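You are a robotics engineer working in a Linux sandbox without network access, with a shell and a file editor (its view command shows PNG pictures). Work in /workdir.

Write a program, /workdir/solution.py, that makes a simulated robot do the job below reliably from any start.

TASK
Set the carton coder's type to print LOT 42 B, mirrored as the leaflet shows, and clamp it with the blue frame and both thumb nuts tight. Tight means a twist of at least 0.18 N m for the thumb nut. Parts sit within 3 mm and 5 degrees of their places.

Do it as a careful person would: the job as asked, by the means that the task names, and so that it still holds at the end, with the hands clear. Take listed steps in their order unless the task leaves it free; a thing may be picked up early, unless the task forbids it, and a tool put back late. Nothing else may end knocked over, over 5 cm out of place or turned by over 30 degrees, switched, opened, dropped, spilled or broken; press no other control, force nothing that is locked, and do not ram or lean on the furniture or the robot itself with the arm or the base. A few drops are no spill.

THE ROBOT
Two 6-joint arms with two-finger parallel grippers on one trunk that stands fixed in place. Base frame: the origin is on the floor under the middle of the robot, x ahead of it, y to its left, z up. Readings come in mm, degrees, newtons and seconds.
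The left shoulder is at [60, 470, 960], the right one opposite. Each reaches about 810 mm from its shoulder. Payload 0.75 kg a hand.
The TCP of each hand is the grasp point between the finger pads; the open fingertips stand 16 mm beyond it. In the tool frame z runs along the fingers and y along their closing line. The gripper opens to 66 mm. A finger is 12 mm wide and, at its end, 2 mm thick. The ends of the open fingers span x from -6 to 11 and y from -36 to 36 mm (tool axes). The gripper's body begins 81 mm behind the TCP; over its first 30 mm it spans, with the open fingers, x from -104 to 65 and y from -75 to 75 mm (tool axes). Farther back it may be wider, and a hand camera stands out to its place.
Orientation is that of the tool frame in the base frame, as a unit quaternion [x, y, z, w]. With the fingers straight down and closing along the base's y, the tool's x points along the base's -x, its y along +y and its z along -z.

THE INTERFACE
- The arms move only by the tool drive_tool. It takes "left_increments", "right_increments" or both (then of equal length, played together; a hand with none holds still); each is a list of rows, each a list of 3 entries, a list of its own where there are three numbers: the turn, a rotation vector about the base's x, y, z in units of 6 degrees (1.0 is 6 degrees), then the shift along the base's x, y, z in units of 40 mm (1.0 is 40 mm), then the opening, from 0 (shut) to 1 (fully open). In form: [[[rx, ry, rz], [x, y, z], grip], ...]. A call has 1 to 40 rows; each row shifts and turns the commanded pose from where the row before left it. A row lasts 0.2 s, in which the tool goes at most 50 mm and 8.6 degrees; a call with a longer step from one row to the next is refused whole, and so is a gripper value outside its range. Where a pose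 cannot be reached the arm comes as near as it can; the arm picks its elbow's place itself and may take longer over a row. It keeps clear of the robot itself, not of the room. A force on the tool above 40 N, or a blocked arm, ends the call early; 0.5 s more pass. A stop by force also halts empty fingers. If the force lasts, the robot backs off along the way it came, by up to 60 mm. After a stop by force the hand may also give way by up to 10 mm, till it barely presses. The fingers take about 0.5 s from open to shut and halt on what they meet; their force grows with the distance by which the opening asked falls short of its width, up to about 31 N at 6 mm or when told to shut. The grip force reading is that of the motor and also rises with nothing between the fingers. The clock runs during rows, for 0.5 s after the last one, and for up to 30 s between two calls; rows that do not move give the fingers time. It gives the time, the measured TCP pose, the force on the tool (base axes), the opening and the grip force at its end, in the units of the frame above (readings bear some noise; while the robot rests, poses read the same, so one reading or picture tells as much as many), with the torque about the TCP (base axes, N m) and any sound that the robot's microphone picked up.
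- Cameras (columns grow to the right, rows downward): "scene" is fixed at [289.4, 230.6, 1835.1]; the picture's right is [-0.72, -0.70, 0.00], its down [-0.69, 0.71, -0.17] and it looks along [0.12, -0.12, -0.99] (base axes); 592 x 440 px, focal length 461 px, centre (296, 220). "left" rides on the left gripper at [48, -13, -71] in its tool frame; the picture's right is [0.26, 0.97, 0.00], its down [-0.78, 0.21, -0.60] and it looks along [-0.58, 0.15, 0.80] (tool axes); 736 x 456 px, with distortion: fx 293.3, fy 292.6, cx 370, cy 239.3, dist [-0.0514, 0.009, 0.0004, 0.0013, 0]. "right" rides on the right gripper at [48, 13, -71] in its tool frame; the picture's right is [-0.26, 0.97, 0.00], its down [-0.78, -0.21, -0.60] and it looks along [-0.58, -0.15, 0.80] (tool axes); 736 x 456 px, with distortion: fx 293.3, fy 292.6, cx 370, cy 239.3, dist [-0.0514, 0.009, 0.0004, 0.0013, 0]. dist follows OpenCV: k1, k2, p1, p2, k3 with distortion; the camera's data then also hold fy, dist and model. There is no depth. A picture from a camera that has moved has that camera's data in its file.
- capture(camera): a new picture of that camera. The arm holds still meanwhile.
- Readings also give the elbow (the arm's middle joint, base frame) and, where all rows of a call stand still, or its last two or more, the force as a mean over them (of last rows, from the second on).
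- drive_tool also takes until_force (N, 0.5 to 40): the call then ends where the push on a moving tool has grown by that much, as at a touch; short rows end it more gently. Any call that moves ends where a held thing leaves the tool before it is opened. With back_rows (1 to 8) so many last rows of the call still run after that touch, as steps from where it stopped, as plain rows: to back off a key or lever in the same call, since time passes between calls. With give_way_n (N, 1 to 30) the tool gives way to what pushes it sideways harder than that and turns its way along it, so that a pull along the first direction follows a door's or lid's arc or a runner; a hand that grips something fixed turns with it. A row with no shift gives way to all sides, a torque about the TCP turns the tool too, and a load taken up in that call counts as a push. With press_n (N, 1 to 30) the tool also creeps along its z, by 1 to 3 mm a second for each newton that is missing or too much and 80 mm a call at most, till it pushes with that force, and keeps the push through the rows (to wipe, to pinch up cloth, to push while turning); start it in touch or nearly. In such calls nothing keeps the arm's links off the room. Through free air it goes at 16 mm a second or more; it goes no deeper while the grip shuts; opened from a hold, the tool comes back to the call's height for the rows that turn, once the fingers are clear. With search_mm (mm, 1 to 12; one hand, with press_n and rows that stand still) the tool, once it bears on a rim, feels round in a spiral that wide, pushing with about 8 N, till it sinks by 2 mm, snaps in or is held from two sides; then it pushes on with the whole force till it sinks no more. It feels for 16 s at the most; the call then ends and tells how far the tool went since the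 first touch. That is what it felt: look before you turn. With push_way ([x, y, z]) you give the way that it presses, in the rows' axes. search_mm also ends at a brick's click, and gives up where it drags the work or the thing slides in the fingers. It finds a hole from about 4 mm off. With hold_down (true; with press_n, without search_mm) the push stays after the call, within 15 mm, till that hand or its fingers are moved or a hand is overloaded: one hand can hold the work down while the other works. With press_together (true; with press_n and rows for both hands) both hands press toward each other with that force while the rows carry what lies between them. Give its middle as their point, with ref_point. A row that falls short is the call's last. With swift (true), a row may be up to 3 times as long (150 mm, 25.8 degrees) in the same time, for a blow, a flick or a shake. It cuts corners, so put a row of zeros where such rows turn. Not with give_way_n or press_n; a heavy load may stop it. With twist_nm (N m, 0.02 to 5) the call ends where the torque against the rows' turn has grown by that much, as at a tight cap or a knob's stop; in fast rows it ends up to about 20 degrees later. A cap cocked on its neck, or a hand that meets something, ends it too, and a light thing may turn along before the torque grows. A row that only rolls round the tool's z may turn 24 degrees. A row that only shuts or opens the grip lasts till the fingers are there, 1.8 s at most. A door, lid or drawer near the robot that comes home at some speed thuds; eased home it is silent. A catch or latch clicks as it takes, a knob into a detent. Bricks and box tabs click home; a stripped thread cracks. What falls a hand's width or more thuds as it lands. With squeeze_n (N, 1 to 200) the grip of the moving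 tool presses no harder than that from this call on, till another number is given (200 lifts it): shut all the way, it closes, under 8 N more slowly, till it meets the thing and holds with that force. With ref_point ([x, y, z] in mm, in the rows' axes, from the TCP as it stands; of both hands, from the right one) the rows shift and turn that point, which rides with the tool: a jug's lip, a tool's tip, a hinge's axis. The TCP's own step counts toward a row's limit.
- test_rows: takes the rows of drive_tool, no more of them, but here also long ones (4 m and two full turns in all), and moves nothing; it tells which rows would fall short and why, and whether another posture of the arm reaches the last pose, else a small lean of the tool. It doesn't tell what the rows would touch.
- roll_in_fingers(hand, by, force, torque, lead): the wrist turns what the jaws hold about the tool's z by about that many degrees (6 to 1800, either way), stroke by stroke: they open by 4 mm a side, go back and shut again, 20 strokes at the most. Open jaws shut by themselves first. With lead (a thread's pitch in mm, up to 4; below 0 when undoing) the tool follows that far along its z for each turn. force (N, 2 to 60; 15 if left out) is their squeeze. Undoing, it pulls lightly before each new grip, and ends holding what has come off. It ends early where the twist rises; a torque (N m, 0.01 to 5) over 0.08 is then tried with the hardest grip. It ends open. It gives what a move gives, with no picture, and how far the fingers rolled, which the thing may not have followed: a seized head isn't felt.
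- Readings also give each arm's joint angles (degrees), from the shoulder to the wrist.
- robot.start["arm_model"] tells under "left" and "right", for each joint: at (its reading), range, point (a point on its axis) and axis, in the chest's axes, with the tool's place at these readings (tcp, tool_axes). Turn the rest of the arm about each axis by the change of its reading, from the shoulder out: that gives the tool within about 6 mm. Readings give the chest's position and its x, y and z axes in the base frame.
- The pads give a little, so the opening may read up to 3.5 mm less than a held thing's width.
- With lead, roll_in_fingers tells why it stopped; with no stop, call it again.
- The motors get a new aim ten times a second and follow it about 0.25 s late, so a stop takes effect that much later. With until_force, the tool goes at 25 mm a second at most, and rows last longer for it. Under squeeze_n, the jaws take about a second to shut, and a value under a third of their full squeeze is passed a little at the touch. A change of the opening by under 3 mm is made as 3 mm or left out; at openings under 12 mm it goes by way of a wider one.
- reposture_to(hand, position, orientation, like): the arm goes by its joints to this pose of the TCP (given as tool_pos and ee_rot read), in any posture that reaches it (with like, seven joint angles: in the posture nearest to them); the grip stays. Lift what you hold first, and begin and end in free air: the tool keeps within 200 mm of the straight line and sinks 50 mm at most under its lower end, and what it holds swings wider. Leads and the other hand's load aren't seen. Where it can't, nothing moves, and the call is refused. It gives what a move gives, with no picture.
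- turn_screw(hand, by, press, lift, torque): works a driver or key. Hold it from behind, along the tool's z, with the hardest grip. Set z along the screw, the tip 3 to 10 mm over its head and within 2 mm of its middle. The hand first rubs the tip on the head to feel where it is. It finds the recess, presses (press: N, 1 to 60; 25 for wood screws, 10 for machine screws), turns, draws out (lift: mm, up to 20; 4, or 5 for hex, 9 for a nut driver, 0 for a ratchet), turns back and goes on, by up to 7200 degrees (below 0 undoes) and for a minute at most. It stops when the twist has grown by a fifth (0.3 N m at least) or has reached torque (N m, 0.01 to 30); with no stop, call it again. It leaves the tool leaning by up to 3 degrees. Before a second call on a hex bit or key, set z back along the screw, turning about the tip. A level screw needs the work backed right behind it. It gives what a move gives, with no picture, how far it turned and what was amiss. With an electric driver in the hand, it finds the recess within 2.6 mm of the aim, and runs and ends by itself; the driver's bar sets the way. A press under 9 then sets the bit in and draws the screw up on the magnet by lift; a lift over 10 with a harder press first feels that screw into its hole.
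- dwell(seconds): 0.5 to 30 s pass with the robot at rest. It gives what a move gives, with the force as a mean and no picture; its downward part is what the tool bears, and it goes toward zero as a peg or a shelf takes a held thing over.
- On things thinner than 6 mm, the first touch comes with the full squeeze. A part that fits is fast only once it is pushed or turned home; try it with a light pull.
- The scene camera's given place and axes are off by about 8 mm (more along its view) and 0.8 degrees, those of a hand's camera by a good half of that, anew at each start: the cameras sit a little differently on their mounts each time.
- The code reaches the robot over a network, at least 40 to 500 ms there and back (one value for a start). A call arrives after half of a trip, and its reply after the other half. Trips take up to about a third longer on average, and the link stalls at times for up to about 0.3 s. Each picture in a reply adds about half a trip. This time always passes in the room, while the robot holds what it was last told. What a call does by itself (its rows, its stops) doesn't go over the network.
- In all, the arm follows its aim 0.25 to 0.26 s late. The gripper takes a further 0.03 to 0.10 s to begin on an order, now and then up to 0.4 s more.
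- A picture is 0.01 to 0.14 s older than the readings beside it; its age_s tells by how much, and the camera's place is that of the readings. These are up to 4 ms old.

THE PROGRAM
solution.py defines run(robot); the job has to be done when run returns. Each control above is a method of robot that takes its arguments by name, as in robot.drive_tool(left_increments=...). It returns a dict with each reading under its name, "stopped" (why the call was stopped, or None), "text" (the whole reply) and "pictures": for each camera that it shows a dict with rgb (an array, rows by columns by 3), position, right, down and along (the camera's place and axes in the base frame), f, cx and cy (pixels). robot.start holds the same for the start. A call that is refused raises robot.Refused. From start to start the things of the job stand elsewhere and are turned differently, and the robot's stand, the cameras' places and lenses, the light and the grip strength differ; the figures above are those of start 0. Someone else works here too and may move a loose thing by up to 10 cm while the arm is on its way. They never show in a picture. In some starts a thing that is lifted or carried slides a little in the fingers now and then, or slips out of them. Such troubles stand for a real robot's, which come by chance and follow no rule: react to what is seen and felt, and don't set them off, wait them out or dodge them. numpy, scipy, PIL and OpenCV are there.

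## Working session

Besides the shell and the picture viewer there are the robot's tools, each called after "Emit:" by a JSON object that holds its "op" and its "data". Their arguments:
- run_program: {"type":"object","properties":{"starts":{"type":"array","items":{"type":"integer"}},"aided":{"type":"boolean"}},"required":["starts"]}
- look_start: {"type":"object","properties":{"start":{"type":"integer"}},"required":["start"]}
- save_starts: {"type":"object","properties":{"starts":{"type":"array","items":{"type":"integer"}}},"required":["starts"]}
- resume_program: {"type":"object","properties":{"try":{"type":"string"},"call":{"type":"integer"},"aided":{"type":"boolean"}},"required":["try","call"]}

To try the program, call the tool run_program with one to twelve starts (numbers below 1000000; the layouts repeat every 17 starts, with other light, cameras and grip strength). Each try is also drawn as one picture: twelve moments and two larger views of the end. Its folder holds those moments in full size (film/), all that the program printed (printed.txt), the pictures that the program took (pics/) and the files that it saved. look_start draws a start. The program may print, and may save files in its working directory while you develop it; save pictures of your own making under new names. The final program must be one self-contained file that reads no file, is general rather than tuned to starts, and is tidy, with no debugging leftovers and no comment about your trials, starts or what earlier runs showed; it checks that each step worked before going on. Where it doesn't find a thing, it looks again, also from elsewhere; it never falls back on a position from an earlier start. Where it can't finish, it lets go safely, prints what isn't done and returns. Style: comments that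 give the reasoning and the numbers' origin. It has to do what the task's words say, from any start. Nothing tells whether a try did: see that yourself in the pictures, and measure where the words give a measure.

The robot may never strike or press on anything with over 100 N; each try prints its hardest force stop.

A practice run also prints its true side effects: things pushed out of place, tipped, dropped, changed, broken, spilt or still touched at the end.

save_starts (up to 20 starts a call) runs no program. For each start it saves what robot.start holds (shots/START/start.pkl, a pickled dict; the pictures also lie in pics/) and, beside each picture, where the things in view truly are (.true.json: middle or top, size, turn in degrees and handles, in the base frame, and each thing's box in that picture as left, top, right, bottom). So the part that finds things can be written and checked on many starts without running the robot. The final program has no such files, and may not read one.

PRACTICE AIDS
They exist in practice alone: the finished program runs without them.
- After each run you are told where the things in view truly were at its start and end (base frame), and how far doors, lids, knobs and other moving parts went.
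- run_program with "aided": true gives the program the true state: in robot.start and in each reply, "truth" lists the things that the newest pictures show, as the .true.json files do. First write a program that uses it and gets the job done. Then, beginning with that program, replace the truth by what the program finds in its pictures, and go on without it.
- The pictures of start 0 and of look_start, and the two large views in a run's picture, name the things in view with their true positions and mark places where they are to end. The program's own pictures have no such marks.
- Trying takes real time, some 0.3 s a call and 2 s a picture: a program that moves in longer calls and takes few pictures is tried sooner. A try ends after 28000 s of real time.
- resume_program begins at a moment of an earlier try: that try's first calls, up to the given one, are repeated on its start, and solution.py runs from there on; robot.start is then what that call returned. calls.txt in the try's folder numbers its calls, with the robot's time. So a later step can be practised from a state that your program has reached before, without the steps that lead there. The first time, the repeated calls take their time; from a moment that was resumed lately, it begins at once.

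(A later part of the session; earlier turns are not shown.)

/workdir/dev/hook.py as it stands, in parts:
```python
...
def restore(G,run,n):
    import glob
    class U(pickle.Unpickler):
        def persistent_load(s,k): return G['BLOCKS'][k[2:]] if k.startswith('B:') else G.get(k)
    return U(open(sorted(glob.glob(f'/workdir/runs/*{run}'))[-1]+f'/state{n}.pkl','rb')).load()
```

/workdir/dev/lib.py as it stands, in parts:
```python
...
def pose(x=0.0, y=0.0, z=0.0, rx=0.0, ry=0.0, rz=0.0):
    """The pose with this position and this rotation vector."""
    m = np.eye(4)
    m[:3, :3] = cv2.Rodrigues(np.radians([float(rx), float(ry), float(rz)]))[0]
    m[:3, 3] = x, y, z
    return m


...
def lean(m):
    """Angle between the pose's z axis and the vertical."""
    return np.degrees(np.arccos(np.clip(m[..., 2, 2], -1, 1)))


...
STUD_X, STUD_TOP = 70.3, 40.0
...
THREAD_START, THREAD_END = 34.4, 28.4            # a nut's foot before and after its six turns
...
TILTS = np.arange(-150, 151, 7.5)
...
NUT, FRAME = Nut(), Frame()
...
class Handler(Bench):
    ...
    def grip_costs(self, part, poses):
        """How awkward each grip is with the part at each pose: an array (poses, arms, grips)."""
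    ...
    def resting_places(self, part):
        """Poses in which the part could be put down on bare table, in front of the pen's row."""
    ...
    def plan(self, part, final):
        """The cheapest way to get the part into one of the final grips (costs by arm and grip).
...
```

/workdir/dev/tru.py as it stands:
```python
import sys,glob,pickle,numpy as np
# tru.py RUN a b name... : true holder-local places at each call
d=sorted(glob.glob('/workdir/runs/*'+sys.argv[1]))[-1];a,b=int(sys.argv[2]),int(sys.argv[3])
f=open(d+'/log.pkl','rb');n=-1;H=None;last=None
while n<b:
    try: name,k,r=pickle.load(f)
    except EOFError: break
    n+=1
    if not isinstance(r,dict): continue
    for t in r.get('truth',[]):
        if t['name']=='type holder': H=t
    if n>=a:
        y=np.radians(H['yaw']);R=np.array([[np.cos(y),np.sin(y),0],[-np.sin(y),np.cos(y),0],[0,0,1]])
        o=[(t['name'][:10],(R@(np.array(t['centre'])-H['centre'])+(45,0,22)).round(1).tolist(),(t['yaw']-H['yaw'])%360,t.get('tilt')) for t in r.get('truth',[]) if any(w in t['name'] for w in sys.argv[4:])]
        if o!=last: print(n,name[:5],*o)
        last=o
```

Emit:
{"op": "run_program", "data": {"starts": [40,27,41,43,46,47], "aided": true}}

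```text
start 40: the program ran to its end; ended at 1369 s after 649 calls; force stops 0; side effects: none; picture: runs/035_start40/film.png
truly, at the start (base frame, mm): letter b type block middle [367.0, 99.0, 767.0], turned 62.0 degrees; figure two type block middle [422.0, 103.0, 760.0], turned 89.0 degrees; figure four type block middle [420.0, 137.0, 767.0], turned -136.0 degrees; word lot type block middle [372.0, -153.0, 767.0], turned -124.0 degrees; clamp frame middle [517.0, -174.0, 768.0], turned -36.0 degrees; thumb nut middle [467.0, 113.0, 765.0], turned -168.0 degrees; thumb nut middle [436.0, -32.0, 765.0], turned -69.0 degrees; figure seven type block middle [378.0, -59.0, 775.0], turned -56.0 degrees; frame rest middle [517.0, -174.0, 759.0], turned -36.0 degrees; figure one type block middle [327.0, 17.0, 775.0], turned -56.0 degrees; type holder middle [528.0, -40.0, 775.0], turned -56.0 degrees; type board middle [318.0, 29.0, 757.0], turned -56.0 degrees; letter a type block middle [262.0, 112.0, 775.0], turned -56.0 degrees; marker cap middle [450.0, 268.0, 761.0], turned 42.0 degrees; marker pen middle [486.0, 230.0, 762.0], turned 42.0 degrees; leaflet middle [746.0, -277.0, 886.0], turned -101.0 degrees
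truly, at the end (base frame, mm): letter b type block middle [484.0, 26.0, 781.0], turned -56.0 degrees; figure two type block middle [493.0, 12.0, 781.0], turned -56.0 degrees; figure four type block middle [501.0, 0.0, 781.0], turned -56.0 degrees; word lot type block middle [516.0, -22.0, 781.0], turned -56.0 degrees; clamp frame middle [503.0, -3.0, 778.0], turned 124.0 degrees; thumb nut middle [463.0, 55.0, 799.0], turned 45.0 degrees; thumb nut middle [542.0, -61.0, 799.0], turned -34.0 degrees; marker cap middle [450.0, 268.0, 761.0], turned 42.0 degrees; packing slip middle [540.0, 372.0, 754.0], turned 118.0 degrees
truly, parts that move: rear open box tuck flap turns from 10 (shut) to 80 (open) degrees: 62 at the start, 62 to 62 on the way, 62 at the end; rear open box lid turns from 0 (shut) to 115 (open) degrees: 115 at the start, 115 to 115 on the way, 115 at the end; rear open box right dust flap turns from 0 (shut) to 150 (open) degrees: 112 at the start, 112 to 112 on the way, 112 at the end; check scale tare button slides from 0 (shut) to 2 (open) mm: -0 at the start, -0 to -0 on the way, -0 at the end; rear open box left dust flap turns from 0 (shut) to 150 (open) degrees: 112 at the start, 112 to 112 on the way, 112 at the end
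Trying again: the LOT does not sit in its place
Trying again: the 2 is not in the fingers as it was gripped
Trying again: the frame does not come into a grip that fits it
ALL DONE

start 27: the program ran to its end; ended at 1234 s after 630 calls; force stops 0; side effects: none; picture: runs/035_start27/film.png
truly, at the start (base frame, mm): letter b type block middle [537.0, -275.0, 772.0], turned 104.0 degrees; figure two type block middle [733.0, -270.0, 772.0], turned 52.0 degrees; figure four type block middle [703.0, -400.0, 772.0], turned -162.0 degrees; word lot type block middle [542.0, -586.0, 777.0], turned 117.0 degrees; clamp frame middle [515.0, -737.0, 774.0], turned -74.0 degrees; thumb nut middle [459.0, -608.0, 771.0], turned -124.0 degrees; thumb nut middle [631.0, -412.0, 771.0], turned -58.0 degrees; figure one type block middle [564.0, -426.0, 780.0], turned -103.0 degrees; figure seven type block middle [544.0, -514.0, 780.0], turned -103.0 degrees; type board middle [567.0, -411.0, 763.0], turned -103.0 degrees; letter a type block middle [589.0, -313.0, 780.0], turned -103.0 degrees; type holder middle [642.0, -627.0, 780.0], turned -102.0 degrees
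truly, at the end (base frame, mm): letter b type block middle [658.0, -550.0, 786.0], turned -102.0 degrees; figure two type block middle [655.0, -566.0, 786.0], turned -102.0 degrees; figure four type block middle [652.0, -581.0, 786.0], turned -102.0 degrees; word lot type block middle [646.0, -607.0, 786.0], turned -102.0 degrees; clamp frame middle [652.0, -582.0, 784.0], turned -102.0 degrees; thumb nut middle [637.0, -651.0, 804.0], turned -115.0 degrees; thumb nut middle [666.0, -514.0, 804.0], turned -70.0 degrees; figure seven type block middle [544.0, -514.0, 780.0], turned -103.0 degrees; figure one type block middle [568.0, -426.0, 780.0], turned -108.0 degrees; type board middle [567.0, -410.0, 763.0], turned -103.0 degrees
truly, parts that move: rear open box tuck flap turns from 10 (shut) to 80 (open) degrees: 62 at the start, 62 to 62 on the way, 62 at the end; rear open box lid turns from 0 (shut) to 115 (open) degrees: 115 at the start, 115 to 115 on the way, 115 at the end; rear open box right dust flap turns from 0 (shut) to 150 (open) degrees: 112 at the start, 112 to 112 on the way, 112 at the end; rear open box left dust flap turns from 0 (shut) to 150 (open) degrees: 112 at the start, 112 to 112 on the way, 112 at the end
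Trying again: the jaws shut to 22 mm on the 4, not to 18
Trying again: the 2 does not come into a grip that fits it
ALL DONE

start 41: the program ran to its end; ended at 2725 s after 1380 calls; force stops 0; side effects: none; picture: runs/035_start41/film.png
truly, at the start (base frame, mm): letter b type block middle [530.0, 203.0, 755.0], turned -89.0 degrees; figure two type block middle [528.0, 128.0, 755.0], turned -76.0 degrees; figure four type block middle [456.0, 51.0, 755.0], turned -172.0 degrees; word lot type block middle [451.0, 258.0, 755.0], turned 97.0 degrees; clamp frame middle [366.0, -210.0, 756.0], turned -88.0 degrees; thumb nut middle [458.0, 113.0, 753.0], turned -41.0 degrees; thumb nut middle [320.0, 173.0, 753.0], turned 27.0 degrees; letter a type block middle [386.0, 205.0, 763.0], turned -88.0 degrees; figure seven type block middle [394.0, -1.0, 763.0], turned -88.0 degrees; frame rest middle [366.0, -210.0, 747.0], turned -88.0 degrees; figure one type block middle [390.0, 90.0, 763.0], turned -88.0 degrees; type board middle [390.0, 105.0, 745.0], turned -88.0 degrees; type holder middle [531.0, -65.0, 763.0], turned -88.0 degrees; marker cap middle [628.0, 238.0, 749.0], turned 10.0 degrees; marker pen middle [638.0, 187.0, 750.0], turned 10.0 degrees; leaflet middle [591.0, -381.0, 874.0], turned -133.0 degrees
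truly, at the end (base frame, mm): letter b type block middle [529.0, 13.0, 769.0], turned -88.0 degrees; figure two type block middle [529.0, -3.0, 769.0], turned -88.0 degrees; figure four type block middle [530.0, -18.0, 769.0], turned -88.0 degrees; word lot type block middle [531.0, -44.0, 769.0], turned -88.0 degrees; clamp frame middle [531.0, -19.0, 766.0], turned -88.0 degrees; thumb nut middle [533.0, -89.0, 787.0], turned -41.0 degrees; leaflet middle [591.0, -381.0, 874.0], turned -133.0 degrees; frame rest middle [367.0, -210.0, 747.0], turned -88.0 degrees; letter a type block middle [386.0, 205.0, 763.0], turned -88.0 degrees
truly, parts that move: rear open box tuck flap turns from 10 (shut) to 80 (open) degrees: 62 at the start, 62 to 62 on the way, 62 at the end; rear open box lid turns from 0 (shut) to 115 (open) degrees: 115 at the start, 115 to 115 on the way, 115 at the end; rear open box right dust flap turns from 0 (shut) to 150 (open) degrees: 112 at the start, 112 to 112 on the way, 112 at the end; rear open box left dust flap turns from 0 (shut) to 150 (open) degrees: 112 at the start, 112 to 112 on the way, 112 at the end
Trying again: the 4 is not where it was
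Trying again: the 4 is not where it was
Trying again: the B is not where it was
Trying again: the jaws shut to 22 mm on the B, not to 18
Trying again: the jaws shut to 22 mm on the B, not to 18
Trying again: the nut does not come into a grip that fits it
Trying again: the nut does not come into a grip that fits it
Trying again: the nut does not come into a grip that fits it
Trying again: the nut is not to be seen
Trying again: the nut is not to be seen
Trying again: the nut is not to be seen
Trying again: the nut is not to be seen
Trying again: the nut is not to be seen
Trying again: the nut is not to be seen
Trying again: the nut is not to be seen
Trying again: the nut is not to be seen
GAVE UP the nut is not to be seen

start 43: the program ran to its end; ended at 1641 s after 651 calls; force stops 0; side effects: none; picture: runs/035_start43/film.png
truly, at the start (base frame, mm): letter b type block middle [295.0, 231.0, 761.0], turned 169.0 degrees; figure two type block middle [354.0, -110.0, 761.0], turned 30.0 degrees; figure four type block middle [287.0, 135.0, 761.0], turned 103.0 degrees; word lot type block middle [381.0, 327.0, 761.0], turned 0.0 degrees; clamp frame middle [309.0, -236.0, 763.0], turned -64.0 degrees; thumb nut middle [506.0, 94.0, 760.0], turned 140.0 degrees; thumb nut middle [284.0, 84.0, 760.0], turned 2.0 degrees; letter a type block middle [356.0, 197.0, 769.0], turned -96.0 degrees; figure one type block middle [344.0, 83.0, 769.0], turned -96.0 degrees; type board middle [346.0, 98.0, 752.0], turned -96.0 degrees; figure seven type block middle [336.0, -8.0, 769.0], turned -96.0 degrees; frame rest middle [309.0, -236.0, 754.0], turned -64.0 degrees; type holder middle [463.0, -90.0, 770.0], turned -96.0 degrees; marker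 cap middle [600.0, 197.0, 756.0], turned 2.0 degrees; marker pen middle [603.0, 145.0, 757.0], turned 2.0 degrees; rear open box tuck flap middle [669.0, -199.0, 920.0], turned to 62.0 degrees (shut 10.0, open 80.0)
truly, at the end (base frame, mm): letter b type block middle [471.0, -12.0, 775.0], turned -96.0 degrees; figure two type block middle [469.0, -28.0, 775.0], turned -96.0 degrees; figure four type block middle [468.0, -44.0, 775.0], turned -96.0 degrees; word lot type block middle [466.0, -69.0, 775.0], turned -96.0 degrees; clamp frame middle [468.0, -45.0, 773.0], turned -96.0 degrees; thumb nut middle [475.0, 25.0, 794.0], turned -118.0 degrees; thumb nut middle [461.0, -114.0, 794.0], turned -87.0 degrees; leaflet middle [480.0, -411.0, 881.0], turned -141.0 degrees; frame rest middle [308.0, -238.0, 754.0], turned -66.0 degrees; letter a type block middle [356.0, 197.0, 769.0], turned -96.0 degrees
truly, parts that move: rear open box tuck flap turns from 10 (shut) to 80 (open) degrees: 62 at the start, 62 to 62 on the way, 62 at the end; rear open box lid turns from 0 (shut) to 115 (open) degrees: 115 at the start, 115 to 115 on the way, 115 at the end; rear open box right dust flap turns from 0 (shut) to 150 (open) degrees: 112 at the start, 112 to 112 on the way, 112 at the end; rear open box left dust flap turns from 0 (shut) to 150 (open) degrees: 112 at the start, 112 to 112 on the way, 112 at the end
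Trying again: the LOT is not where it was
Trying again: the jaws shut to 22 mm on the B, not to 18
Trying again: the right arm halted: out of reach
ALL DONE

start 46: the program did not end by itself; ended at 1144 s after 547 calls; force stops 0; side effects: none; picture: runs/035_start46/film.png
truly, at the start (base frame, mm): letter b type block middle [436.0, 2.0, 769.0], turned -115.0 degrees; figure two type block middle [417.0, 119.0, 769.0], turned 83.0 degrees; figure four type block middle [407.0, -109.0, 769.0], turned -19.0 degrees; word lot type block middle [489.0, 218.0, 769.0], turned -65.0 degrees; clamp frame middle [415.0, -254.0, 771.0], turned -109.0 degrees; thumb nut middle [413.0, 47.0, 768.0], turned -110.0 degrees; thumb nut middle [268.0, 247.0, 768.0], turned -20.0 degrees; figure one type block middle [349.0, 92.0, 777.0], turned -84.0 degrees; figure seven type block middle [359.0, 2.0, 777.0], turned -84.0 degrees; letter a type block middle [336.0, 206.0, 777.0], turned -84.0 degrees; type board middle [347.0, 107.0, 760.0], turned -84.0 degrees; frame rest middle [415.0, -254.0, 762.0], turned -109.0 degrees; type holder middle [501.0, -52.0, 778.0], turned -84.0 degrees; leaflet middle [584.0, -363.0, 889.0], turned -129.0 degrees; rear open box tuck flap middle [724.0, -116.0, 928.0], turned to 62.0 degrees (shut 10.0, open 80.0)
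truly, at the end (base frame, mm): letter b type block middle [493.0, 25.0, 783.0], turned -84.0 degrees; figure two type block middle [495.0, 9.0, 783.0], turned -84.0 degrees; figure four type block middle [496.0, -6.0, 783.0], turned -84.0 degrees; word lot type block middle [499.0, -32.0, 783.0], turned -84.0 degrees; clamp frame middle [497.0, -6.0, 781.0], turned -84.0 degrees; thumb nut middle [336.0, -121.0, 767.0], turned -140.0 degrees; thumb nut middle [268.0, 247.0, 768.0], turned -20.0 degrees; figure seven type block middle [359.0, 2.0, 777.0], turned -84.0 degrees; figure one type block middle [349.0, 92.0, 777.0], turned -84.0 degrees; frame rest middle [415.0, -254.0, 762.0], turned -109.0 degrees; type holder middle [501.0, -52.0, 778.0], turned -84.0 degrees; type board middle [347.0, 107.0, 760.0], turned -84.0 degrees; letter a type block middle [336.0, 206.0, 777.0], turned -84.0 degrees; leaflet middle [584.0, -363.0, 889.0], turned -129.0 degrees; marker pen middle [589.0, 207.0, 765.0], turned 14.0 degrees; rear open box tuck flap middle [724.0, -116.0, 928.0], turned to 62.0 degrees (shut 10.0, open 80.0)
truly, parts that move: rear open box tuck flap turns from 10 (shut) to 80 (open) degrees: 62 at the start, 62 to 62 on the way, 62 at the end; rear open box lid turns from 0 (shut) to 115 (open) degrees: 115 at the start, 115 to 115 on the way, 115 at the end; rear open box right dust flap turns from 0 (shut) to 150 (open) degrees: 112 at the start, 112 to 112 on the way, 112 at the end; rear open box left dust flap turns from 0 (shut) to 150 (open) degrees: 112 at the start, 112 to 112 on the way, 112 at the end
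Trying again: the 4 does not come into a grip that fits it
Trying again: the B is not where it was

start 47: the program ran to its end; ended at 1162 s after 533 calls; force stops 0; side effects: none; picture: runs/035_start47/film.png
truly, at the start (base frame, mm): letter b type block middle [299.0, -144.0, 768.0], turned 77.0 degrees; figure two type block middle [542.0, 192.0, 768.0], turned 73.0 degrees; figure four type block middle [452.0, 101.0, 768.0], turned 81.0 degrees; word lot type block middle [472.0, 169.0, 768.0], turned -71.0 degrees; clamp frame middle [375.0, -231.0, 770.0], turned -92.0 degrees; thumb nut middle [440.0, -38.0, 767.0], turned -11.0 degrees; thumb nut middle [301.0, 33.0, 767.0], turned 114.0 degrees; figure one type block middle [365.0, 26.0, 776.0], turned -88.0 degrees; leaflet middle [567.0, -445.0, 888.0], turned -133.0 degrees; type board middle [364.0, 41.0, 759.0], turned -88.0 degrees; letter a type block middle [360.0, 141.0, 776.0], turned -88.0 degrees; figure seven type block middle [368.0, -65.0, 776.0], turned -88.0 degrees; frame rest middle [375.0, -231.0, 761.0], turned -92.0 degrees; rear open box tuck flap middle [724.0, -208.0, 927.0], turned to 62.0 degrees (shut 10.0, open 80.0); type holder middle [506.0, -129.0, 777.0], turned -88.0 degrees; rear open box lid middle [743.0, -205.0, 870.0], turned to 115.0 degrees (shut 0.0, open 115.0)
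truly, at the end (base frame, mm): letter b type block middle [503.0, -51.0, 782.0], turned -87.0 degrees; figure two type block middle [503.0, -67.0, 782.0], turned -87.0 degrees; figure four type block middle [504.0, -82.0, 782.0], turned -87.0 degrees; word lot type block middle [505.0, -108.0, 782.0], turned -88.0 degrees; clamp frame middle [505.0, -83.0, 780.0], turned -88.0 degrees; thumb nut middle [501.0, -13.0, 801.0], turned -5.0 degrees; thumb nut middle [507.0, -153.0, 801.0], turned 30.0 degrees; leaflet middle [567.0, -445.0, 888.0], turned -133.0 degrees; frame rest middle [376.0, -231.0, 761.0], turned -93.0 degrees; letter a type block middle [359.0, 142.0, 776.0], turned -88.0 degrees
truly, parts that move: rear open box tuck flap turns from 10 (shut) to 80 (open) degrees: 62 at the start, 62 to 62 on the way, 62 at the end; rear open box lid turns from 0 (shut) to 115 (open) degrees: 115 at the start, 115 to 115 on the way, 115 at the end; rear open box left dust flap turns from 0 (shut) to 150 (open) degrees: 112 at the start, 112 to 112 on the way, 112 at the end; rear open box right dust flap turns from 0 (shut) to 150 (open) degrees: 112 at the start, 112 to 112 on the way, 112 at the end
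Trying again: the left hand is held up 7 mm from its aim
Trying again: the LOT does not come into a grip that fits it
ALL DONE
```

```bash
cd /workdir; ls -la runs/035_start46 | grep -v "v0\|state" ; tail -5 runs/035_start46/printed.txt; tail -3 runs/035_start46/calls.txt | cut -c1-200; ./w 035_start46 420 560 "inspect|hold|shut|seat" | cut -c1-120 | tail -40; free -m
```

```text
total 830516
drwxr-xr-x  4 agent agent      4096 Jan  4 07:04 .
drwxr-xr-x 83 agent agent      4096 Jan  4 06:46 ..
-rw-r--r--  1 agent agent     11947 Jan  1  1970 calls.txt
drwxr-xr-x  2 agent agent      4096 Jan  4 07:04 film
-rw-r--r--  1 agent agent   1310585 Jan  1  1970 film.png
-rw-r--r--  1 agent agent  92643876 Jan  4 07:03 log.pkl
-rw-r--r--  1 agent agent 142881886 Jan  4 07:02 near.pkl
-rw-r--r--  1 agent agent     14919 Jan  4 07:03 out.txt
drwxr-xr-x  2 agent agent     20480 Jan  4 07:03 pics
-rw-r--r--  1 agent agent        99 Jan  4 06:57 printed.txt
-rw-r--r--  1 agent agent    104350 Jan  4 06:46 solution.py
-rw-r--r--  1 agent agent 129158928 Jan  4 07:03 views.pkl
Trying again: the 4 does not come into a grip that fits it
Trying again: the B is not where it was
545 1140.8 s capture
546 1143.6 s drive_tool
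547 1143.7 s capture
430 spot [472. -112. 765.] frame 0.92 [461.89 -110.24 771.13] 11
430 parts A 0.76 0, nut 0.78 5, 7 0.73 1, nut 0.88 3, 1 0.74 1, frame 0.92 10,
430 plan frame right 0 30.00 0.54 0.41 0.30
432 measure frame 1.00 181 [-0.21 0.71 -0.81 -0.72 0.41 -0.23]
440 sight 0.99 77 [-0.16 -0.63 -0.33 -0.22 0.04 0.1 ]
455 plan nut right 5 15.00 0.10 0.07 0.05
457 measure nut 1.00 60 [0.31 0.22 0.64 -0.18 0.24 0.27]
464 DROP nut [-50. -74. 101.] 0.00
464 TROUBLE test drop
485 spot [354. 7. 753.] 7 0.68 [358.43 6.39 775.88] 2
489 spot [358. 6. 753.] 7 0.68 [358.48 6.13 775.71] 1
493 spot [344. 104. 753.] 1 0.65 [348.11 96.54 775.93] 3
497 spot [348. 97. 753.] 1 0.68 [348.35 96.37 775.52] 3
501 spot [425. 21. 753.] nut 0.91 [423.2 29.61 767. ] 90
501 parts A 0.76 0, nut 0.78 5, 7 0.68 0, 1 0.68 2, nut 0.91 89,
501 plan nut right 1 60.00 0.78 3.34 0.05
503 measure nut 0.94 75 [-0.05 0.43 -0.21 -0.05 -0.14 -0.73]
510 DROP nut [-9. -118. 84.] 0.00
510 TROUBLE test drop
531 spot [362. 12. 753.] 7 0.78 [358.62 7.2 775.93] 1
535 spot [352. 105. 753.] 1 0.65 [347.57 96.97 776.72] 1
539 spot [348. 97. 753.] 1 0.72 [347.58 96.88 776.16] 2
543 spot [333. -121. 753.] nut 0.60 [336.12 -115.64 765.47] 81
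547 spot [336. -116. 753.] nut 0.87 [336.33 -116.12 765.42] 67
547 parts A 0.76 0, nut 0.78 5, 7 0.78 1, 1 0.72 1, nut 0.87 66,
               total        used        free      shared  buff/cache   available
Mem:            3984         348        3634          13         245        3636
Swap:              0           0           0
```

```bash
cd /workdir && grep -n "TROUBLE\|DROP" runs/035_start41/out.txt | cut -c1-110 | head -24
```

```text
41:[99 229s] DROP LOT [  39. -150.   67.] 0.00
42:[99 229s] TROUBLE test drop
64:[140 302s] TROUBLE the 4 is not where it was
80:[176 377s] DROP 4 [ -9. -76. 106.] 0.00
81:[176 377s] TROUBLE test drop
92:[206 442s] TROUBLE the 4 is not where it was
150:[304 631s] DROP B [-183.   18.   94.] 0.00
151:[304 631s] TROUBLE test drop
169:[343 708s] TROUBLE the B is not where it was
180:[365 755s] TROUBLE the jaws shut to 22 mm on the B, not to 18
200:[410 856s] TROUBLE the jaws shut to 22 mm on the B, not to 18
274:[540 1133s] DROP nut [ 81. -92.  72.] 0.00
275:[540 1133s] TROUBLE test drop
290:[571 1194s] DROP nut [ 64. -93.  59.] 0.00
291:[571 1194s] TROUBLE test drop
349:[691 1428s] TROUBLE the nut does not come into a grip that fits it
406:[811 1666s] TROUBLE the nut does not come into a grip that fits it
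464:[933 1914s] TROUBLE the nut does not come into a grip that fits it
493:[983 1995s] DROP nut [-179. -181.   96.] 0.00
494:[983 1995s] TROUBLE test drop
504:[1035 2085s] TROUBLE the nut is not to be seen
512:[1073 2170s] TROUBLE the nut is not to be seen
520:[1113 2238s] TROUBLE the nut is not to be seen
527:[1152 2314s] TROUBLE the nut is not to be seen
```

```bash
cd /workdir && ./w 035_start41 571 700 "inspect|shut|seat|parts" | cut -c1-100; python3 dev/tru.py 035_start41 571 660 nut | sed "s/('thumb nut', \[70[^)]*)//" | cut -c1-100 | awk 'NF>2'
```

```text
571 DROP nut [64. -93. 59.] 0.00
571 TROUBLE test drop
592 spot [390. 3. 739.] 7 0.77 [390.3 -2.56 761.13] 2
594 spot [439. -44. 739.] nut 0.98 [440.12 -43.21 752.99] 179
594 plan nut right 1 -150.00 1.08 8.09 0.07
596 measure nut 1.00 60 [-0.02 0.18 -1.01 -0.02 0.32 1.56]
601 hold nut 1.00 [-0.15 0.03 0.01] 1.00 [-0.32 -0.19 -1.07]
603 hold nut 1.00 [-0.02 0.01 0.02] 1.00 [-0.19 -0.47 -1.01]
604 put down [1.6 0.51 1.91]
610 spot [445. -162. 739.] nut 0.96 [448.74 -163.36 753.43] 179
610 plan nut right 1 -150.00 0.89 8.09 0.07
612 measure nut 1.00 60 [-0.21 0.05 -0.44 0.12 0. -0.24]
617 hold nut 1.00 [-0.18 -0.04 -0.01] 1.00 [-0.07 0.22 0.14]
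619 hold nut 1.00 [-0. -0.05 -0.01] 1.00 [0.09 0.1 0.03]
620 put down [1.26 0.91 0.04]
626 spot [444. -161. 739.] nut 0.98 [445.2 -160.84 753.78] 179
626 plan nut right 1 -150.00 0.81 8.09 0.07
628 measure nut 1.00 60 [-0.17 -0.4 -0.82 0.31 0.24 -0.2 ]
633 hold nut 1.00 [-0.15 0.04 0.01] 1.00 [-0.13 0.4 0.48]
635 hold nut 1.00 [-0.01 0.03 0.01] 1.00 [-0.02 0.22 0.16]
636 put down [2.24 -1.63 0.31]
642 spot [446. -164. 739.] nut 0.97 [447.31 -164.65 752.95] 179
642 plan nut right 1 -150.00 1.08 8.09 0.07
644 measure nut 1.00 60 [0.25 -0.04 -1.29 0.04 -0.15 1.54]
649 hold nut 1.00 [-0.21 -0.02 -0.01] 1.00 [-0.14 0.07 0.71]
651 hold nut 1.00 [0. -0.05 -0.01] 1.00 [-0.02 -0.32 -0.55]
652 put down [1.7 0.08 -0.19]
658 spot [445. -162. 739.] nut 0.97 [446.43 -162.75 753.46] 179
658 plan nut right 1 -150.00 0.87 8.09 0.07
660 measure nut 1.00 60 [-0.02 -0.22 -0.98 0.35 0.17 -0.63]
666 hold nut 1.00 [-0.22 0.03 0. ] 1.00 [-0.22 0.33 -0.83]
668 hold nut 1.00 [-0.01 0.02 0.01] 1.00 [0.02 0.15 0.69]
669 put down [2.08 -0.33 0.24]
675 spot [445. -163. 739.] nut 0.97 [447.15 -163.85 752.44] 179
675 plan nut right 1 -150.00 1.23 8.09 0.07
677 measure nut 1.00 60 [0.09 -0.17 -1.54 -0.11 0.14 -0.35]
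682 hold nut 1.00 [-0.28 -0.04 0. ] 1.00 [-0.21 0.1 0.57]
684 hold nut 1.00 [-0.03 -0.07 0.01] 1.00 [0.07 0.01 0.74]
685 put down [1.85 0.81 1.28]
691 spot [446. -162. 739.] nut 0.96 [448.18 -163.46 753.4 ] 179
691 TROUBLE the nut does not come into a grip that fits it
571 drive ('thumb nut', [17.9, -87.1, 12.0], 92.0, 180) ('thumb nut', [-199.3, -203.6, 12.0], 115.0,
600 drive ('thumb nut', [18.9, -88.1, 42.0], 92.0, 180) ('thumb nut', [-199.3, -203.6, 12.0], 115.0,
602 drive ('thumb nut', [139.0, -87.3, 52.0], 78.0, 165) ('thumb nut', [-199.3, -203.6, 12.0], 115.0
604 drive ('thumb nut', [138.1, -85.3, 15.0], 77.0, 168) ('thumb nut', [-199.3, -203.6, 12.0], 115.0
605 drive ('thumb nut', [138.1, -85.3, 15.0], 78.0, 168) ('thumb nut', [-199.3, -203.6, 12.0], 115.0
615 drive ('thumb nut', [140.2, -82.4, 12.0], 77.0, 180) ('thumb nut', [-199.3, -203.6, 12.0], 115.0
616 drive ('thumb nut', [141.1, -83.4, 43.0], 78.0, 180) ('thumb nut', [-199.3, -203.6, 12.0], 115.0
618 drive ('thumb nut', [137.0, -87.3, 53.0], 62.0, 165) ('thumb nut', [-199.3, -203.6, 12.0], 115.0
620 drive ('thumb nut', [137.1, -85.3, 13.0], 64.0, 178) ('thumb nut', [-199.3, -203.6, 12.0], 115.0
622 drive ('thumb nut', [137.1, -85.3, 12.0], 64.0, 180) ('thumb nut', [-199.3, -203.6, 12.0], 115.0
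632 drive ('thumb nut', [137.0, -86.3, 43.0], 64.0, 180) ('thumb nut', [-199.3, -203.6, 12.0], 115.0
634 drive ('thumb nut', [138.0, -86.3, 51.0], 53.0, 165) ('thumb nut', [-199.3, -203.6, 12.0], 115.0
636 drive ('thumb nut', [140.1, -83.4, 13.0], 51.0, 178) ('thumb nut', [-199.3, -203.6, 12.0], 115.0
647 drive ('thumb nut', [141.1, -83.4, 12.0], 51.0, 180) ('thumb nut', [-199.3, -203.6, 12.0], 115.0
648 drive ('thumb nut', [140.1, -84.4, 43.0], 51.0, 180) ('thumb nut', [-199.3, -203.6, 12.0], 115.0
650 drive ('thumb nut', [138.0, -87.3, 52.0], 35.0, 165) ('thumb nut', [-199.3, -203.6, 12.0], 115.0
652 drive ('thumb nut', [138.1, -84.3, 13.0], 38.0, 178) ('thumb nut', [-199.3, -203.6, 12.0], 115.0
```

```bash
cd /workdir && cat > tmp/q1.py <<'E'
import sys,time,resource;sys.path.insert(0,'/workdir/dev')
from dbg import *
import lib,hook
j=hook.restore(vars(lib),'035_start41',691)
print('MB',resource.getrusage(0).ru_maxrss//1000)
nut=[p for p in j.parts if p.kind is NUT and lean(p.pose)>90][0]
t=j.grip_costs(nut,nut.pose[None])[0].reshape(2,2,24,41)
print(TILTS[:9],TILTS[-9:]);print(t.min(2)[...,np.r_[:9,-9:0]])
final=j.grip_costs(nut,j.holder@np.array([pose(STUD_X, 0, THREAD_START, rz=yaw) for yaw in range(0, 360, 15)])).min(0)
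t0=time.time();j.plan(nut,final);print(time.time()-t0,'s MB',resource.getrusage(0).ru_maxrss//1000)
P=j.resting_places(nut);print(len(P));th=j.grip_costs(nut,P).reshape(len(P),-1,41).min(1)
for l in (0,67,90,180): print(l,{TILTS[k]:round(v,1) for k,v in enumerate(th[abs(lean(P)-l)<2].min(0)) if v<99})
E
python3 tmp/q1.py | sed 's/np.float64//g'
```

```text
MB 117
[-150.  -142.5 -135.  -127.5 -120.  -112.5 -105.   -97.5  -90. ] [ 90.   97.5 105.  112.5 120.  127.5 135.  142.5 150. ]
[[[0.9  1.22 1.53  inf  inf  inf  inf  inf  inf  inf  inf  inf  inf  inf  inf 2.14 1.54 1.02]
  [1.78 1.94 2.15  inf  inf  inf  inf  inf  inf  inf  inf  inf  inf  inf 4.01 2.75 2.26 1.9 ]]

 [[ inf  inf  inf  inf  inf  inf  inf  inf  inf  inf  inf  inf  inf  inf  inf  inf  inf  inf]
  [ inf  inf  inf  inf  inf  inf  inf  inf  inf  inf  inf  inf  inf  inf  inf  inf  inf  inf]]]
plan nut right 1 -150.0 0.9334782171158902 8.08806717931062 0.07438016528925591
12.033964157104492 s MB 930
713
0 {(-52.5): (1.9), (-45.0): (1.3), (-37.5): (0.8), (-30.0): (0.4), (-22.5): (0.2), (-15.0): (0.1), (-7.5): (0.0), (0.0): (0.0), (7.5): (0.0), (15.0): (0.1), (22.5): (0.2), (30.0): (0.3), (37.5): (0.5), (45.0): (0.7)}
67 {(-120.0): (2.4), (-112.5): (1.3), (-105.0): (0.8), (-97.5): (0.4), (-90.0): (0.2), (-82.5): (0.1), (-75.0): (0.0), (-67.5): (0.0), (-60.0): (0.0), (-52.5): (0.1), (-45.0): (0.2), (-37.5): (0.3), (-30.0): (0.5), (-22.5): (0.7), (15.0): (2.4), (22.5): (1.3), (30.0): (0.8), (37.5): (0.4), (45.0): (0.2), (52.5): (0.1), (60.0): (0.0), (67.5): (0.0), (75.0): (0.0), (82.5): (0.1), (90.0): (0.2), (97.5): (0.3), (105.0): (0.5), (112.5): (0.7)}
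90 {(-142.5): (2.7), (-135.0): (1.3), (-127.5): (0.8), (-120.0): (0.4), (-112.5): (0.2), (-105.0): (0.1), (-97.5): (0.0), (-90.0): (0.0), (-82.5): (0.0), (-75.0): (0.1), (-67.5): (0.2), (-60.0): (0.3), (-52.5): (0.5), (-45.0): (0.7), (37.5): (2.7), (45.0): (1.3), (52.5): (0.8), (60.0): (0.4), (67.5): (0.2), (75.0): (0.1), (82.5): (0.0), (90.0): (0.0), (97.5): (0.0), (105.0): (0.1), (112.5): (0.2), (120.0): (0.3), (127.5): (0.5), (135.0): (0.7)}
180 {(-150.0): (1.8), (-142.5): (2.1), (-135.0): (2.5), (135.0): (3.1), (142.5): (2.5), (150.0): (2.0)}
```

```bash
cd /workdir && for s in 27 41 43; do grep -B5 "jaws shut" runs/035_start$s/out.txt | grep -v STATE | cut -c1-130 | grep -v "at grip"; done; echo; for s in 27 40 46 47; do grep -B4 "does not come into" runs/035_start$s/out.txt | grep TROUB| cut -c1-100; grep "inf \|draw" runs/035_start$s/out.txt | cut -c1-100; done; grep -B3 "TROUBLE.*\(reach\|held up\|not sit\|in the fingers\)" runs/035*/out.txt | cut -d/ -f2- | sed 's/.out.txt//' | cut -c5-260
```

```text
[117 244s] spot [ 629. -435.  760.] nut 0.80 [ 633.23 -433.89  771.39] 67
[117 244s] parts frame 0.93 0, 2 0.87 0, B 0.86 0, 7 0.79 0, A 0.72 0, nut 0.91 2, 4 0.83 88, nut 0.80 66, 1 0.79 0,
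[117 244s] plan 4 right 2 -97.50 0.05 8.40 2.38
[119 256s] measure 4 0.84 74 [ 1.38 -0.39  0.08  0.85  0.11 -2.89]
[122 261s] TROUBLE the jaws shut to 22 mm on the 4, not to 18
[360 735s] spot [386. 203. 739.] A 0.76 [384.28 202.06 761.73] 3
[360 735s] parts frame 0.88 0, nut 0.75 0, 1 0.83 0, 7 0.74 0, nut 0.88 65, A 0.76 3, B 0.96 178,
[360 735s] plan B left 0 150.00 0.67 8.52 0.67
[362 750s] measure B 1.00 84 [ 0.83  0.99 -0.37  0.54 -0.3   0.79]
[365 755s] TROUBLE the jaws shut to 22 mm on the B, not to 18
--
[401 826s] spot [335. 330. 739.] 4 0.81 [335.26 326.17 755.82] 177
[405 834s] spot [335. 326. 739.] B 0.74 [335.98 326.06 752.81] 179
[405 834s] plan B left 0 150.00 0.69 8.52 0.67
[407 851s] measure B 0.98 82 [ 0.46  0.28  0.84  0.55 -0.65  0.48]
[410 856s] TROUBLE the jaws shut to 22 mm on the B, not to 18
[226 564s] spot [286.  84. 748.] nut 0.87 [286.27  82.79 760.15] 0
[226 564s] parts frame 0.94 0, nut 0.91 1, 7 0.81 0, 1 0.78 1, A 0.74 1, B 0.84 89, nut 0.87 0,
[226 564s] plan B left 0 90.00 0.00 6.07 0.18
[228 582s] measure B 0.79 71 [ 1.47 -0.72 -0.99  0.46  0.42 -4.58]
[232 591s] TROUBLE the jaws shut to 22 mm on the B, not to 18

[260 526s] TROUBLE the 2 does not come into a grip that fits it
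[201 421s] plan 2 right 0 -150.00 inf inf 2.46
[201 421s] draw nearer 2 right 36 45.00 [ 495.31 -464.24  781.64]
[366 769s] TROUBLE the frame does not come into a grip that fits it
[302 650s] plan frame right 0 -150.00 inf inf 0.19
[323 681s] plan frame right 0 -150.00 inf inf 0.19
[221 509s] TROUBLE the 4 does not come into a grip that fits it
[149 336s] plan 4 left 0 -150.00 inf 11.57 0.32
[152 353s] draw nearer 4 right 36 0.00 [ 370.27 -162.99  779.79]
[219 509s] TROUBLE the LOT does not come into a grip that fits it
[139 326s] plan LOT right 0 -150.00 inf 8.26 0.02
[142 339s] draw nearer LOT left 36 0.00 [407.77 212.94 780.74]
start40-[164 377s] seat [ 0.84  0.82 -0.96  0.06 -0.24  0.11] 17.50
start40-[165 379s] pushed [ 3.2   0.21 -0.96  0.03 -0.22  0.14]
start40-[171 388s] inspect LOT 0.87 180 [-4.25 -0.29  1.76  0.13  1.77  0.78] 0.40
start40:[171 388s] TROUBLE the LOT does not sit in its place

start40-[204 456s] shut [-0.17 -1.04 -0.48] 17.00 18.00
start40-[206 458s] hold 2 0.49 [-0.4   0.07  0.06] 0.51 [-0.72  0.4   2.05]
start40-[208 464s] hold 2 0.42 [0.12 0.06 0.04] 0.43 [ 0.66  0.09 -2.2 ]
start40:[208 464s] TROUBLE the 2 is not in the fingers as it was gripped

start43-[609 1546s] plan nut right 0 22.50 0.12 0.17 0.07
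start43-[611 1551s] measure nut 1.00 60 [-0.08 -0.79  1.8  -0.13 -0.16  1.43]
start43-[613 1556s] REPLY drive_tool None ["right hand out of reach, approached as far as the arm can: row 4 (row 4: the arm would meet the robot's body; short by 4.0 mm and 0.0 degrees)"]
start43:[613 1556s] TROUBLE the right arm halted: out of reach

start47-[110 268s] far off [ 3.15 -2.69  7.2 ]
start47-[112 271s] far off [ 3.15 -3.    7.29]
start47-[114 274s] far off [ 3.26 -3.13  7.41]
start47:[117 278s] TROUBLE the left hand is held up 7 mm from its aim
```

```bash
cd /workdir && ./w 035_start40 155 300 "spot|shut|parts" | cut -c1-90 | head -60; grep holder runs/035_start40/out.txt | cut -c1-110; ./v 035_start40 'v01(5[5-9]|6|7)|v020[0-8]' 5 320
```

```text
158 hold LOT 0.76 [-0.69 0.04 0.07] 0.80 [-0.6 0.49 0.74]
158 entry -5.90 -1.90 24.90 0.00 -5.90
160 hold LOT 0.81 [0.02 -0.02 0.1 ] 0.75 [0.06 0.03 0.47]
160 sight 0.90 103 [-0.04 0.12 0.28 -0.56 0.18 -0.37]
163 seat [0.48 0.4 2.41 -0.04 0.05 0.11] 17.50
164 seat [0.84 0.82 -0.96 0.06 -0.24 0.11] 17.50
165 pushed [3.2 0.21 -0.96 0.03 -0.22 0.14]
171 inspect LOT 0.87 180 [-4.25 -0.29 1.76 0.13 1.77 0.78] 0.40
171 TROUBLE the LOT does not sit in its place
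178 inspect LOT 0.90 185 [-2.82 -0.41 -0.44 0.79 0.1 0.32] 0.47
178 plan 4 left 2 -22.50 0.21 0.25 0.25
181 measure 4 0.84 105 [0.29 0.66 -1.06 0.86 -0.25 -0.11]
186 hold 4 0.60 [-0.13 0.08 -0.07] 0.64 [-0.15 0.51 -0.56]
186 entry -28.90 -1.30 -1.30 0.00 -28.90
188 hold 4 0.63 [0.04 -0. -0.05] 0.63 [0.03 -0.49 -0.96]
188 sight 0.90 107 [0.14 0.12 0.16 0.06 0.22 -0.22]
191 seat [0.23 -0.36 2.86 -0.18 -0.11 0.14] 17.00
192 seat [1.58 0.77 -0.22 0.14 -0.55 0.16] 17.00
193 pushed [2.08 1. -0.2 -0.07 0.11 0.17]
199 inspect LOT 0.63 129 [1.24 -0.24 -0.54 0.22 0.24 -0.25] 0.37
199 inspect 4 0.62 57 [1.27 0.2 0.41 0.14 -0.55 0.06] 0.17
199 plan 2 left 0 60.00 1.16 3.72 0.25
201 measure 2 0.60 77 [-0.01 -0.99 -0.53 -0.69 0.19 -3.4 ]
206 hold 2 0.49 [-0.4 0.07 0.06] 0.51 [-0.72 0.4 2.05]
208 hold 2 0.42 [0.12 0.06 0.04] 0.43 [0.66 0.09 -2.2 ]
208 TROUBLE the 2 is not in the fingers as it was gripped
210 put down [2.6 -2.4 0.96]
217 inspect LOT 0.91 188 [0.94 -0.55 -0.21 0.01 -0.07 0.4 ] 0.62
217 inspect 4 0.96 88 [0.77 0.22 0.04 0.09 0.12 0.09] 0.17
229 plan 2 left 6 60.00 2.80 5.22 0.25
231 measure 2 0.80 101 [-0.14 0.17 -0.95 0.43 0.53 0.05]
236 hold 2 0.87 [-0.37 -0.01 0.05] 0.87 [-0.39 -0.43 0.85]
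238 hold 2 0.89 [0.04 0.05 0.14] 0.87 [0.02 -0.21 1.24]
239 put down [0.35 0.61 -1.01]
247 plan 2 left 2 -22.50 0.17 0.25 0.25
249 measure 2 0.91 113 [0.87 -0.09 -0.91 -0.06 -0.58 0.93]
254 hold 2 0.77 [-0.36 0.07 -0.06] 0.77 [-0.35 0.43 -0.28]
254 entry -20.60 -16.60 -16.60 0.00 -20.60
256 hold 2 0.73 [0.17 -0.04 0.01] 0.73 [0.2 -0.4 0.08]
256 sight 0.90 107 [0.27 0.15 0.21 -0.04 0.16 -0.29]
259 seat [-1.24 0.8 3.03 0.24 0.15 -0.05] 17.00
260 seat [2.03 0.02 -0.82 -0.04 -0.46 -0.27] 17.00
261 pushed [2.32 -0.02 -0.65 -0.07 0.09 -0.04]
267 inspect LOT 0.86 177 [2.22 -0.11 -0.95 -0.01 -0.16 -0.12] 0.56
267 inspect 4 0.85 78 [2. 0.58 -0.4 -0.11 -0.45 -0.19] 0.40
267 inspect 2 0.95 89 [2.13 -0.2 -0.02 0.15 -1.18 -0.08] 0.37
267 plan B left 2 -15.00 0.07 0.09 0.09
269 measure B 0.90 121 [1.4 -0.27 -0.54 -0.93 -1.21 0.8 ]
274 hold B 0.70 [-0.35 0.09 -0.11] 0.72 [-0.3 0.34 -0.67]
274 entry -36.70 -32.70 -32.70 0.00 -32.20
276 hold B 0.77 [0.1 -0.02 -0.03] 0.78 [0.11 -0.64 -0.69]
276 sight 0.93 112 [0.58 0.09 -0.11 -0.18 0.25 -0.14]
279 seat [-0.05 0.67 2.06 -0.04 -0.26 0.15] 17.00
280 seat [1.26 0.71 -0.43 0.12 -0.54 0.16] 17.00
281 pushed [1.74 0.73 -0.35 0.08 0.06 0.06]
287 inspect LOT 0.79 162 [0.96 -0.66 -0.09 -0.22 0.5 0.14] 0.55
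287 inspect 4 0.77 71 [1.51 0.11 0.45 -0.15 -0.69 -0.03] 0.25
287 inspect 2 0.80 75 [1.6 -0.7 0.84 -0.2 -0.99 -0.16] 0.44
289 inspect B 0.95 104 [1.63 0.66 -0.52 -0.18 -0.62 0.28] 0.64
289 plan frame right 3 15.00 1.57 9.66 0.19
[9 14s] holder right 0.97 166 [ 1.67  2.49 -3.36 -1.84 -1.67  0.2 ] [50. 43. 52. -0. 86. 10.]
[11 21s] holder right 1.00 192 [10.78 -0.78  1.77 -0.22 -1.44 -0.77] [ 55.  25. 105. -66.  18. -75.]
[14 30s] holder right 0.98 195 [-6.09 -1.15  0.03 -0.15  0.6   0.53] [ 33.  26. 101.  63.  27.  70.]
[16 33s] holder right 1.00 194 [-0.74 -0.41  0.3   0.04 -0.48 -0.24] [ 52.  32.  80. -16.  41. 165.]
[18 36s] holder right 0.98 207 [ 0.32 -0.3   0.48 -0.04 -0.12 -0.14] [32. 62. 43. 47. 70. 65.]
[20 44s] holder right 0.98 193 [ 0.22  0.04 -0.07 -0.   -0.17 -0.11] [  44.   31.   83.    5.   37. -143.]
[22 47s] holder right 0.98 203 [-0.54 -0.67 -0.67  0.11 -0.3  -0.04] [  68.   53.   53.  -47.   73. -109.]
[27 58s] holder left 0.98 208 [-3.72 -6.56  1.89  0.1   0.66 -0.06] [-34.  38.  62. -27.  66. -69.]
[29 67s] holder left 0.92 183 [-1.34 -5.45 -1.32 -0.91 -0.22 -0.45] [-55.  25. 105.  63.  17.  77.]
[31 69s] holder left 0.98 188 [-0.11 -0.58 -0.12 -0.15  0.16  0.02] [-69.  53.  52.  47.  73. 109.]
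[33 72s] holder left 0.97 191 [-0.29  1.09 -0.6  -0.02  0.1   0.09] [-45.  30.  84.  -4.  37. 141.]
[35 75s] holder left 0.97 188 [-0.37  0.04 -1.81  0.11 -0.05  0.03] [-36.  48.  46. -18.  73. 147.]
[37 83s] holder left 0.92 194 [ 0.21 -0.33  0.11  0.03 -0.24 -0.06] [-34.  26. 102. -64.  26. -70.]
[39 86s] holder left 0.98 207 [0.07 0.21 0.57 0.02 0.09 0.04] [ -48.   29.   90.   -0.   15. -155.]
10
```

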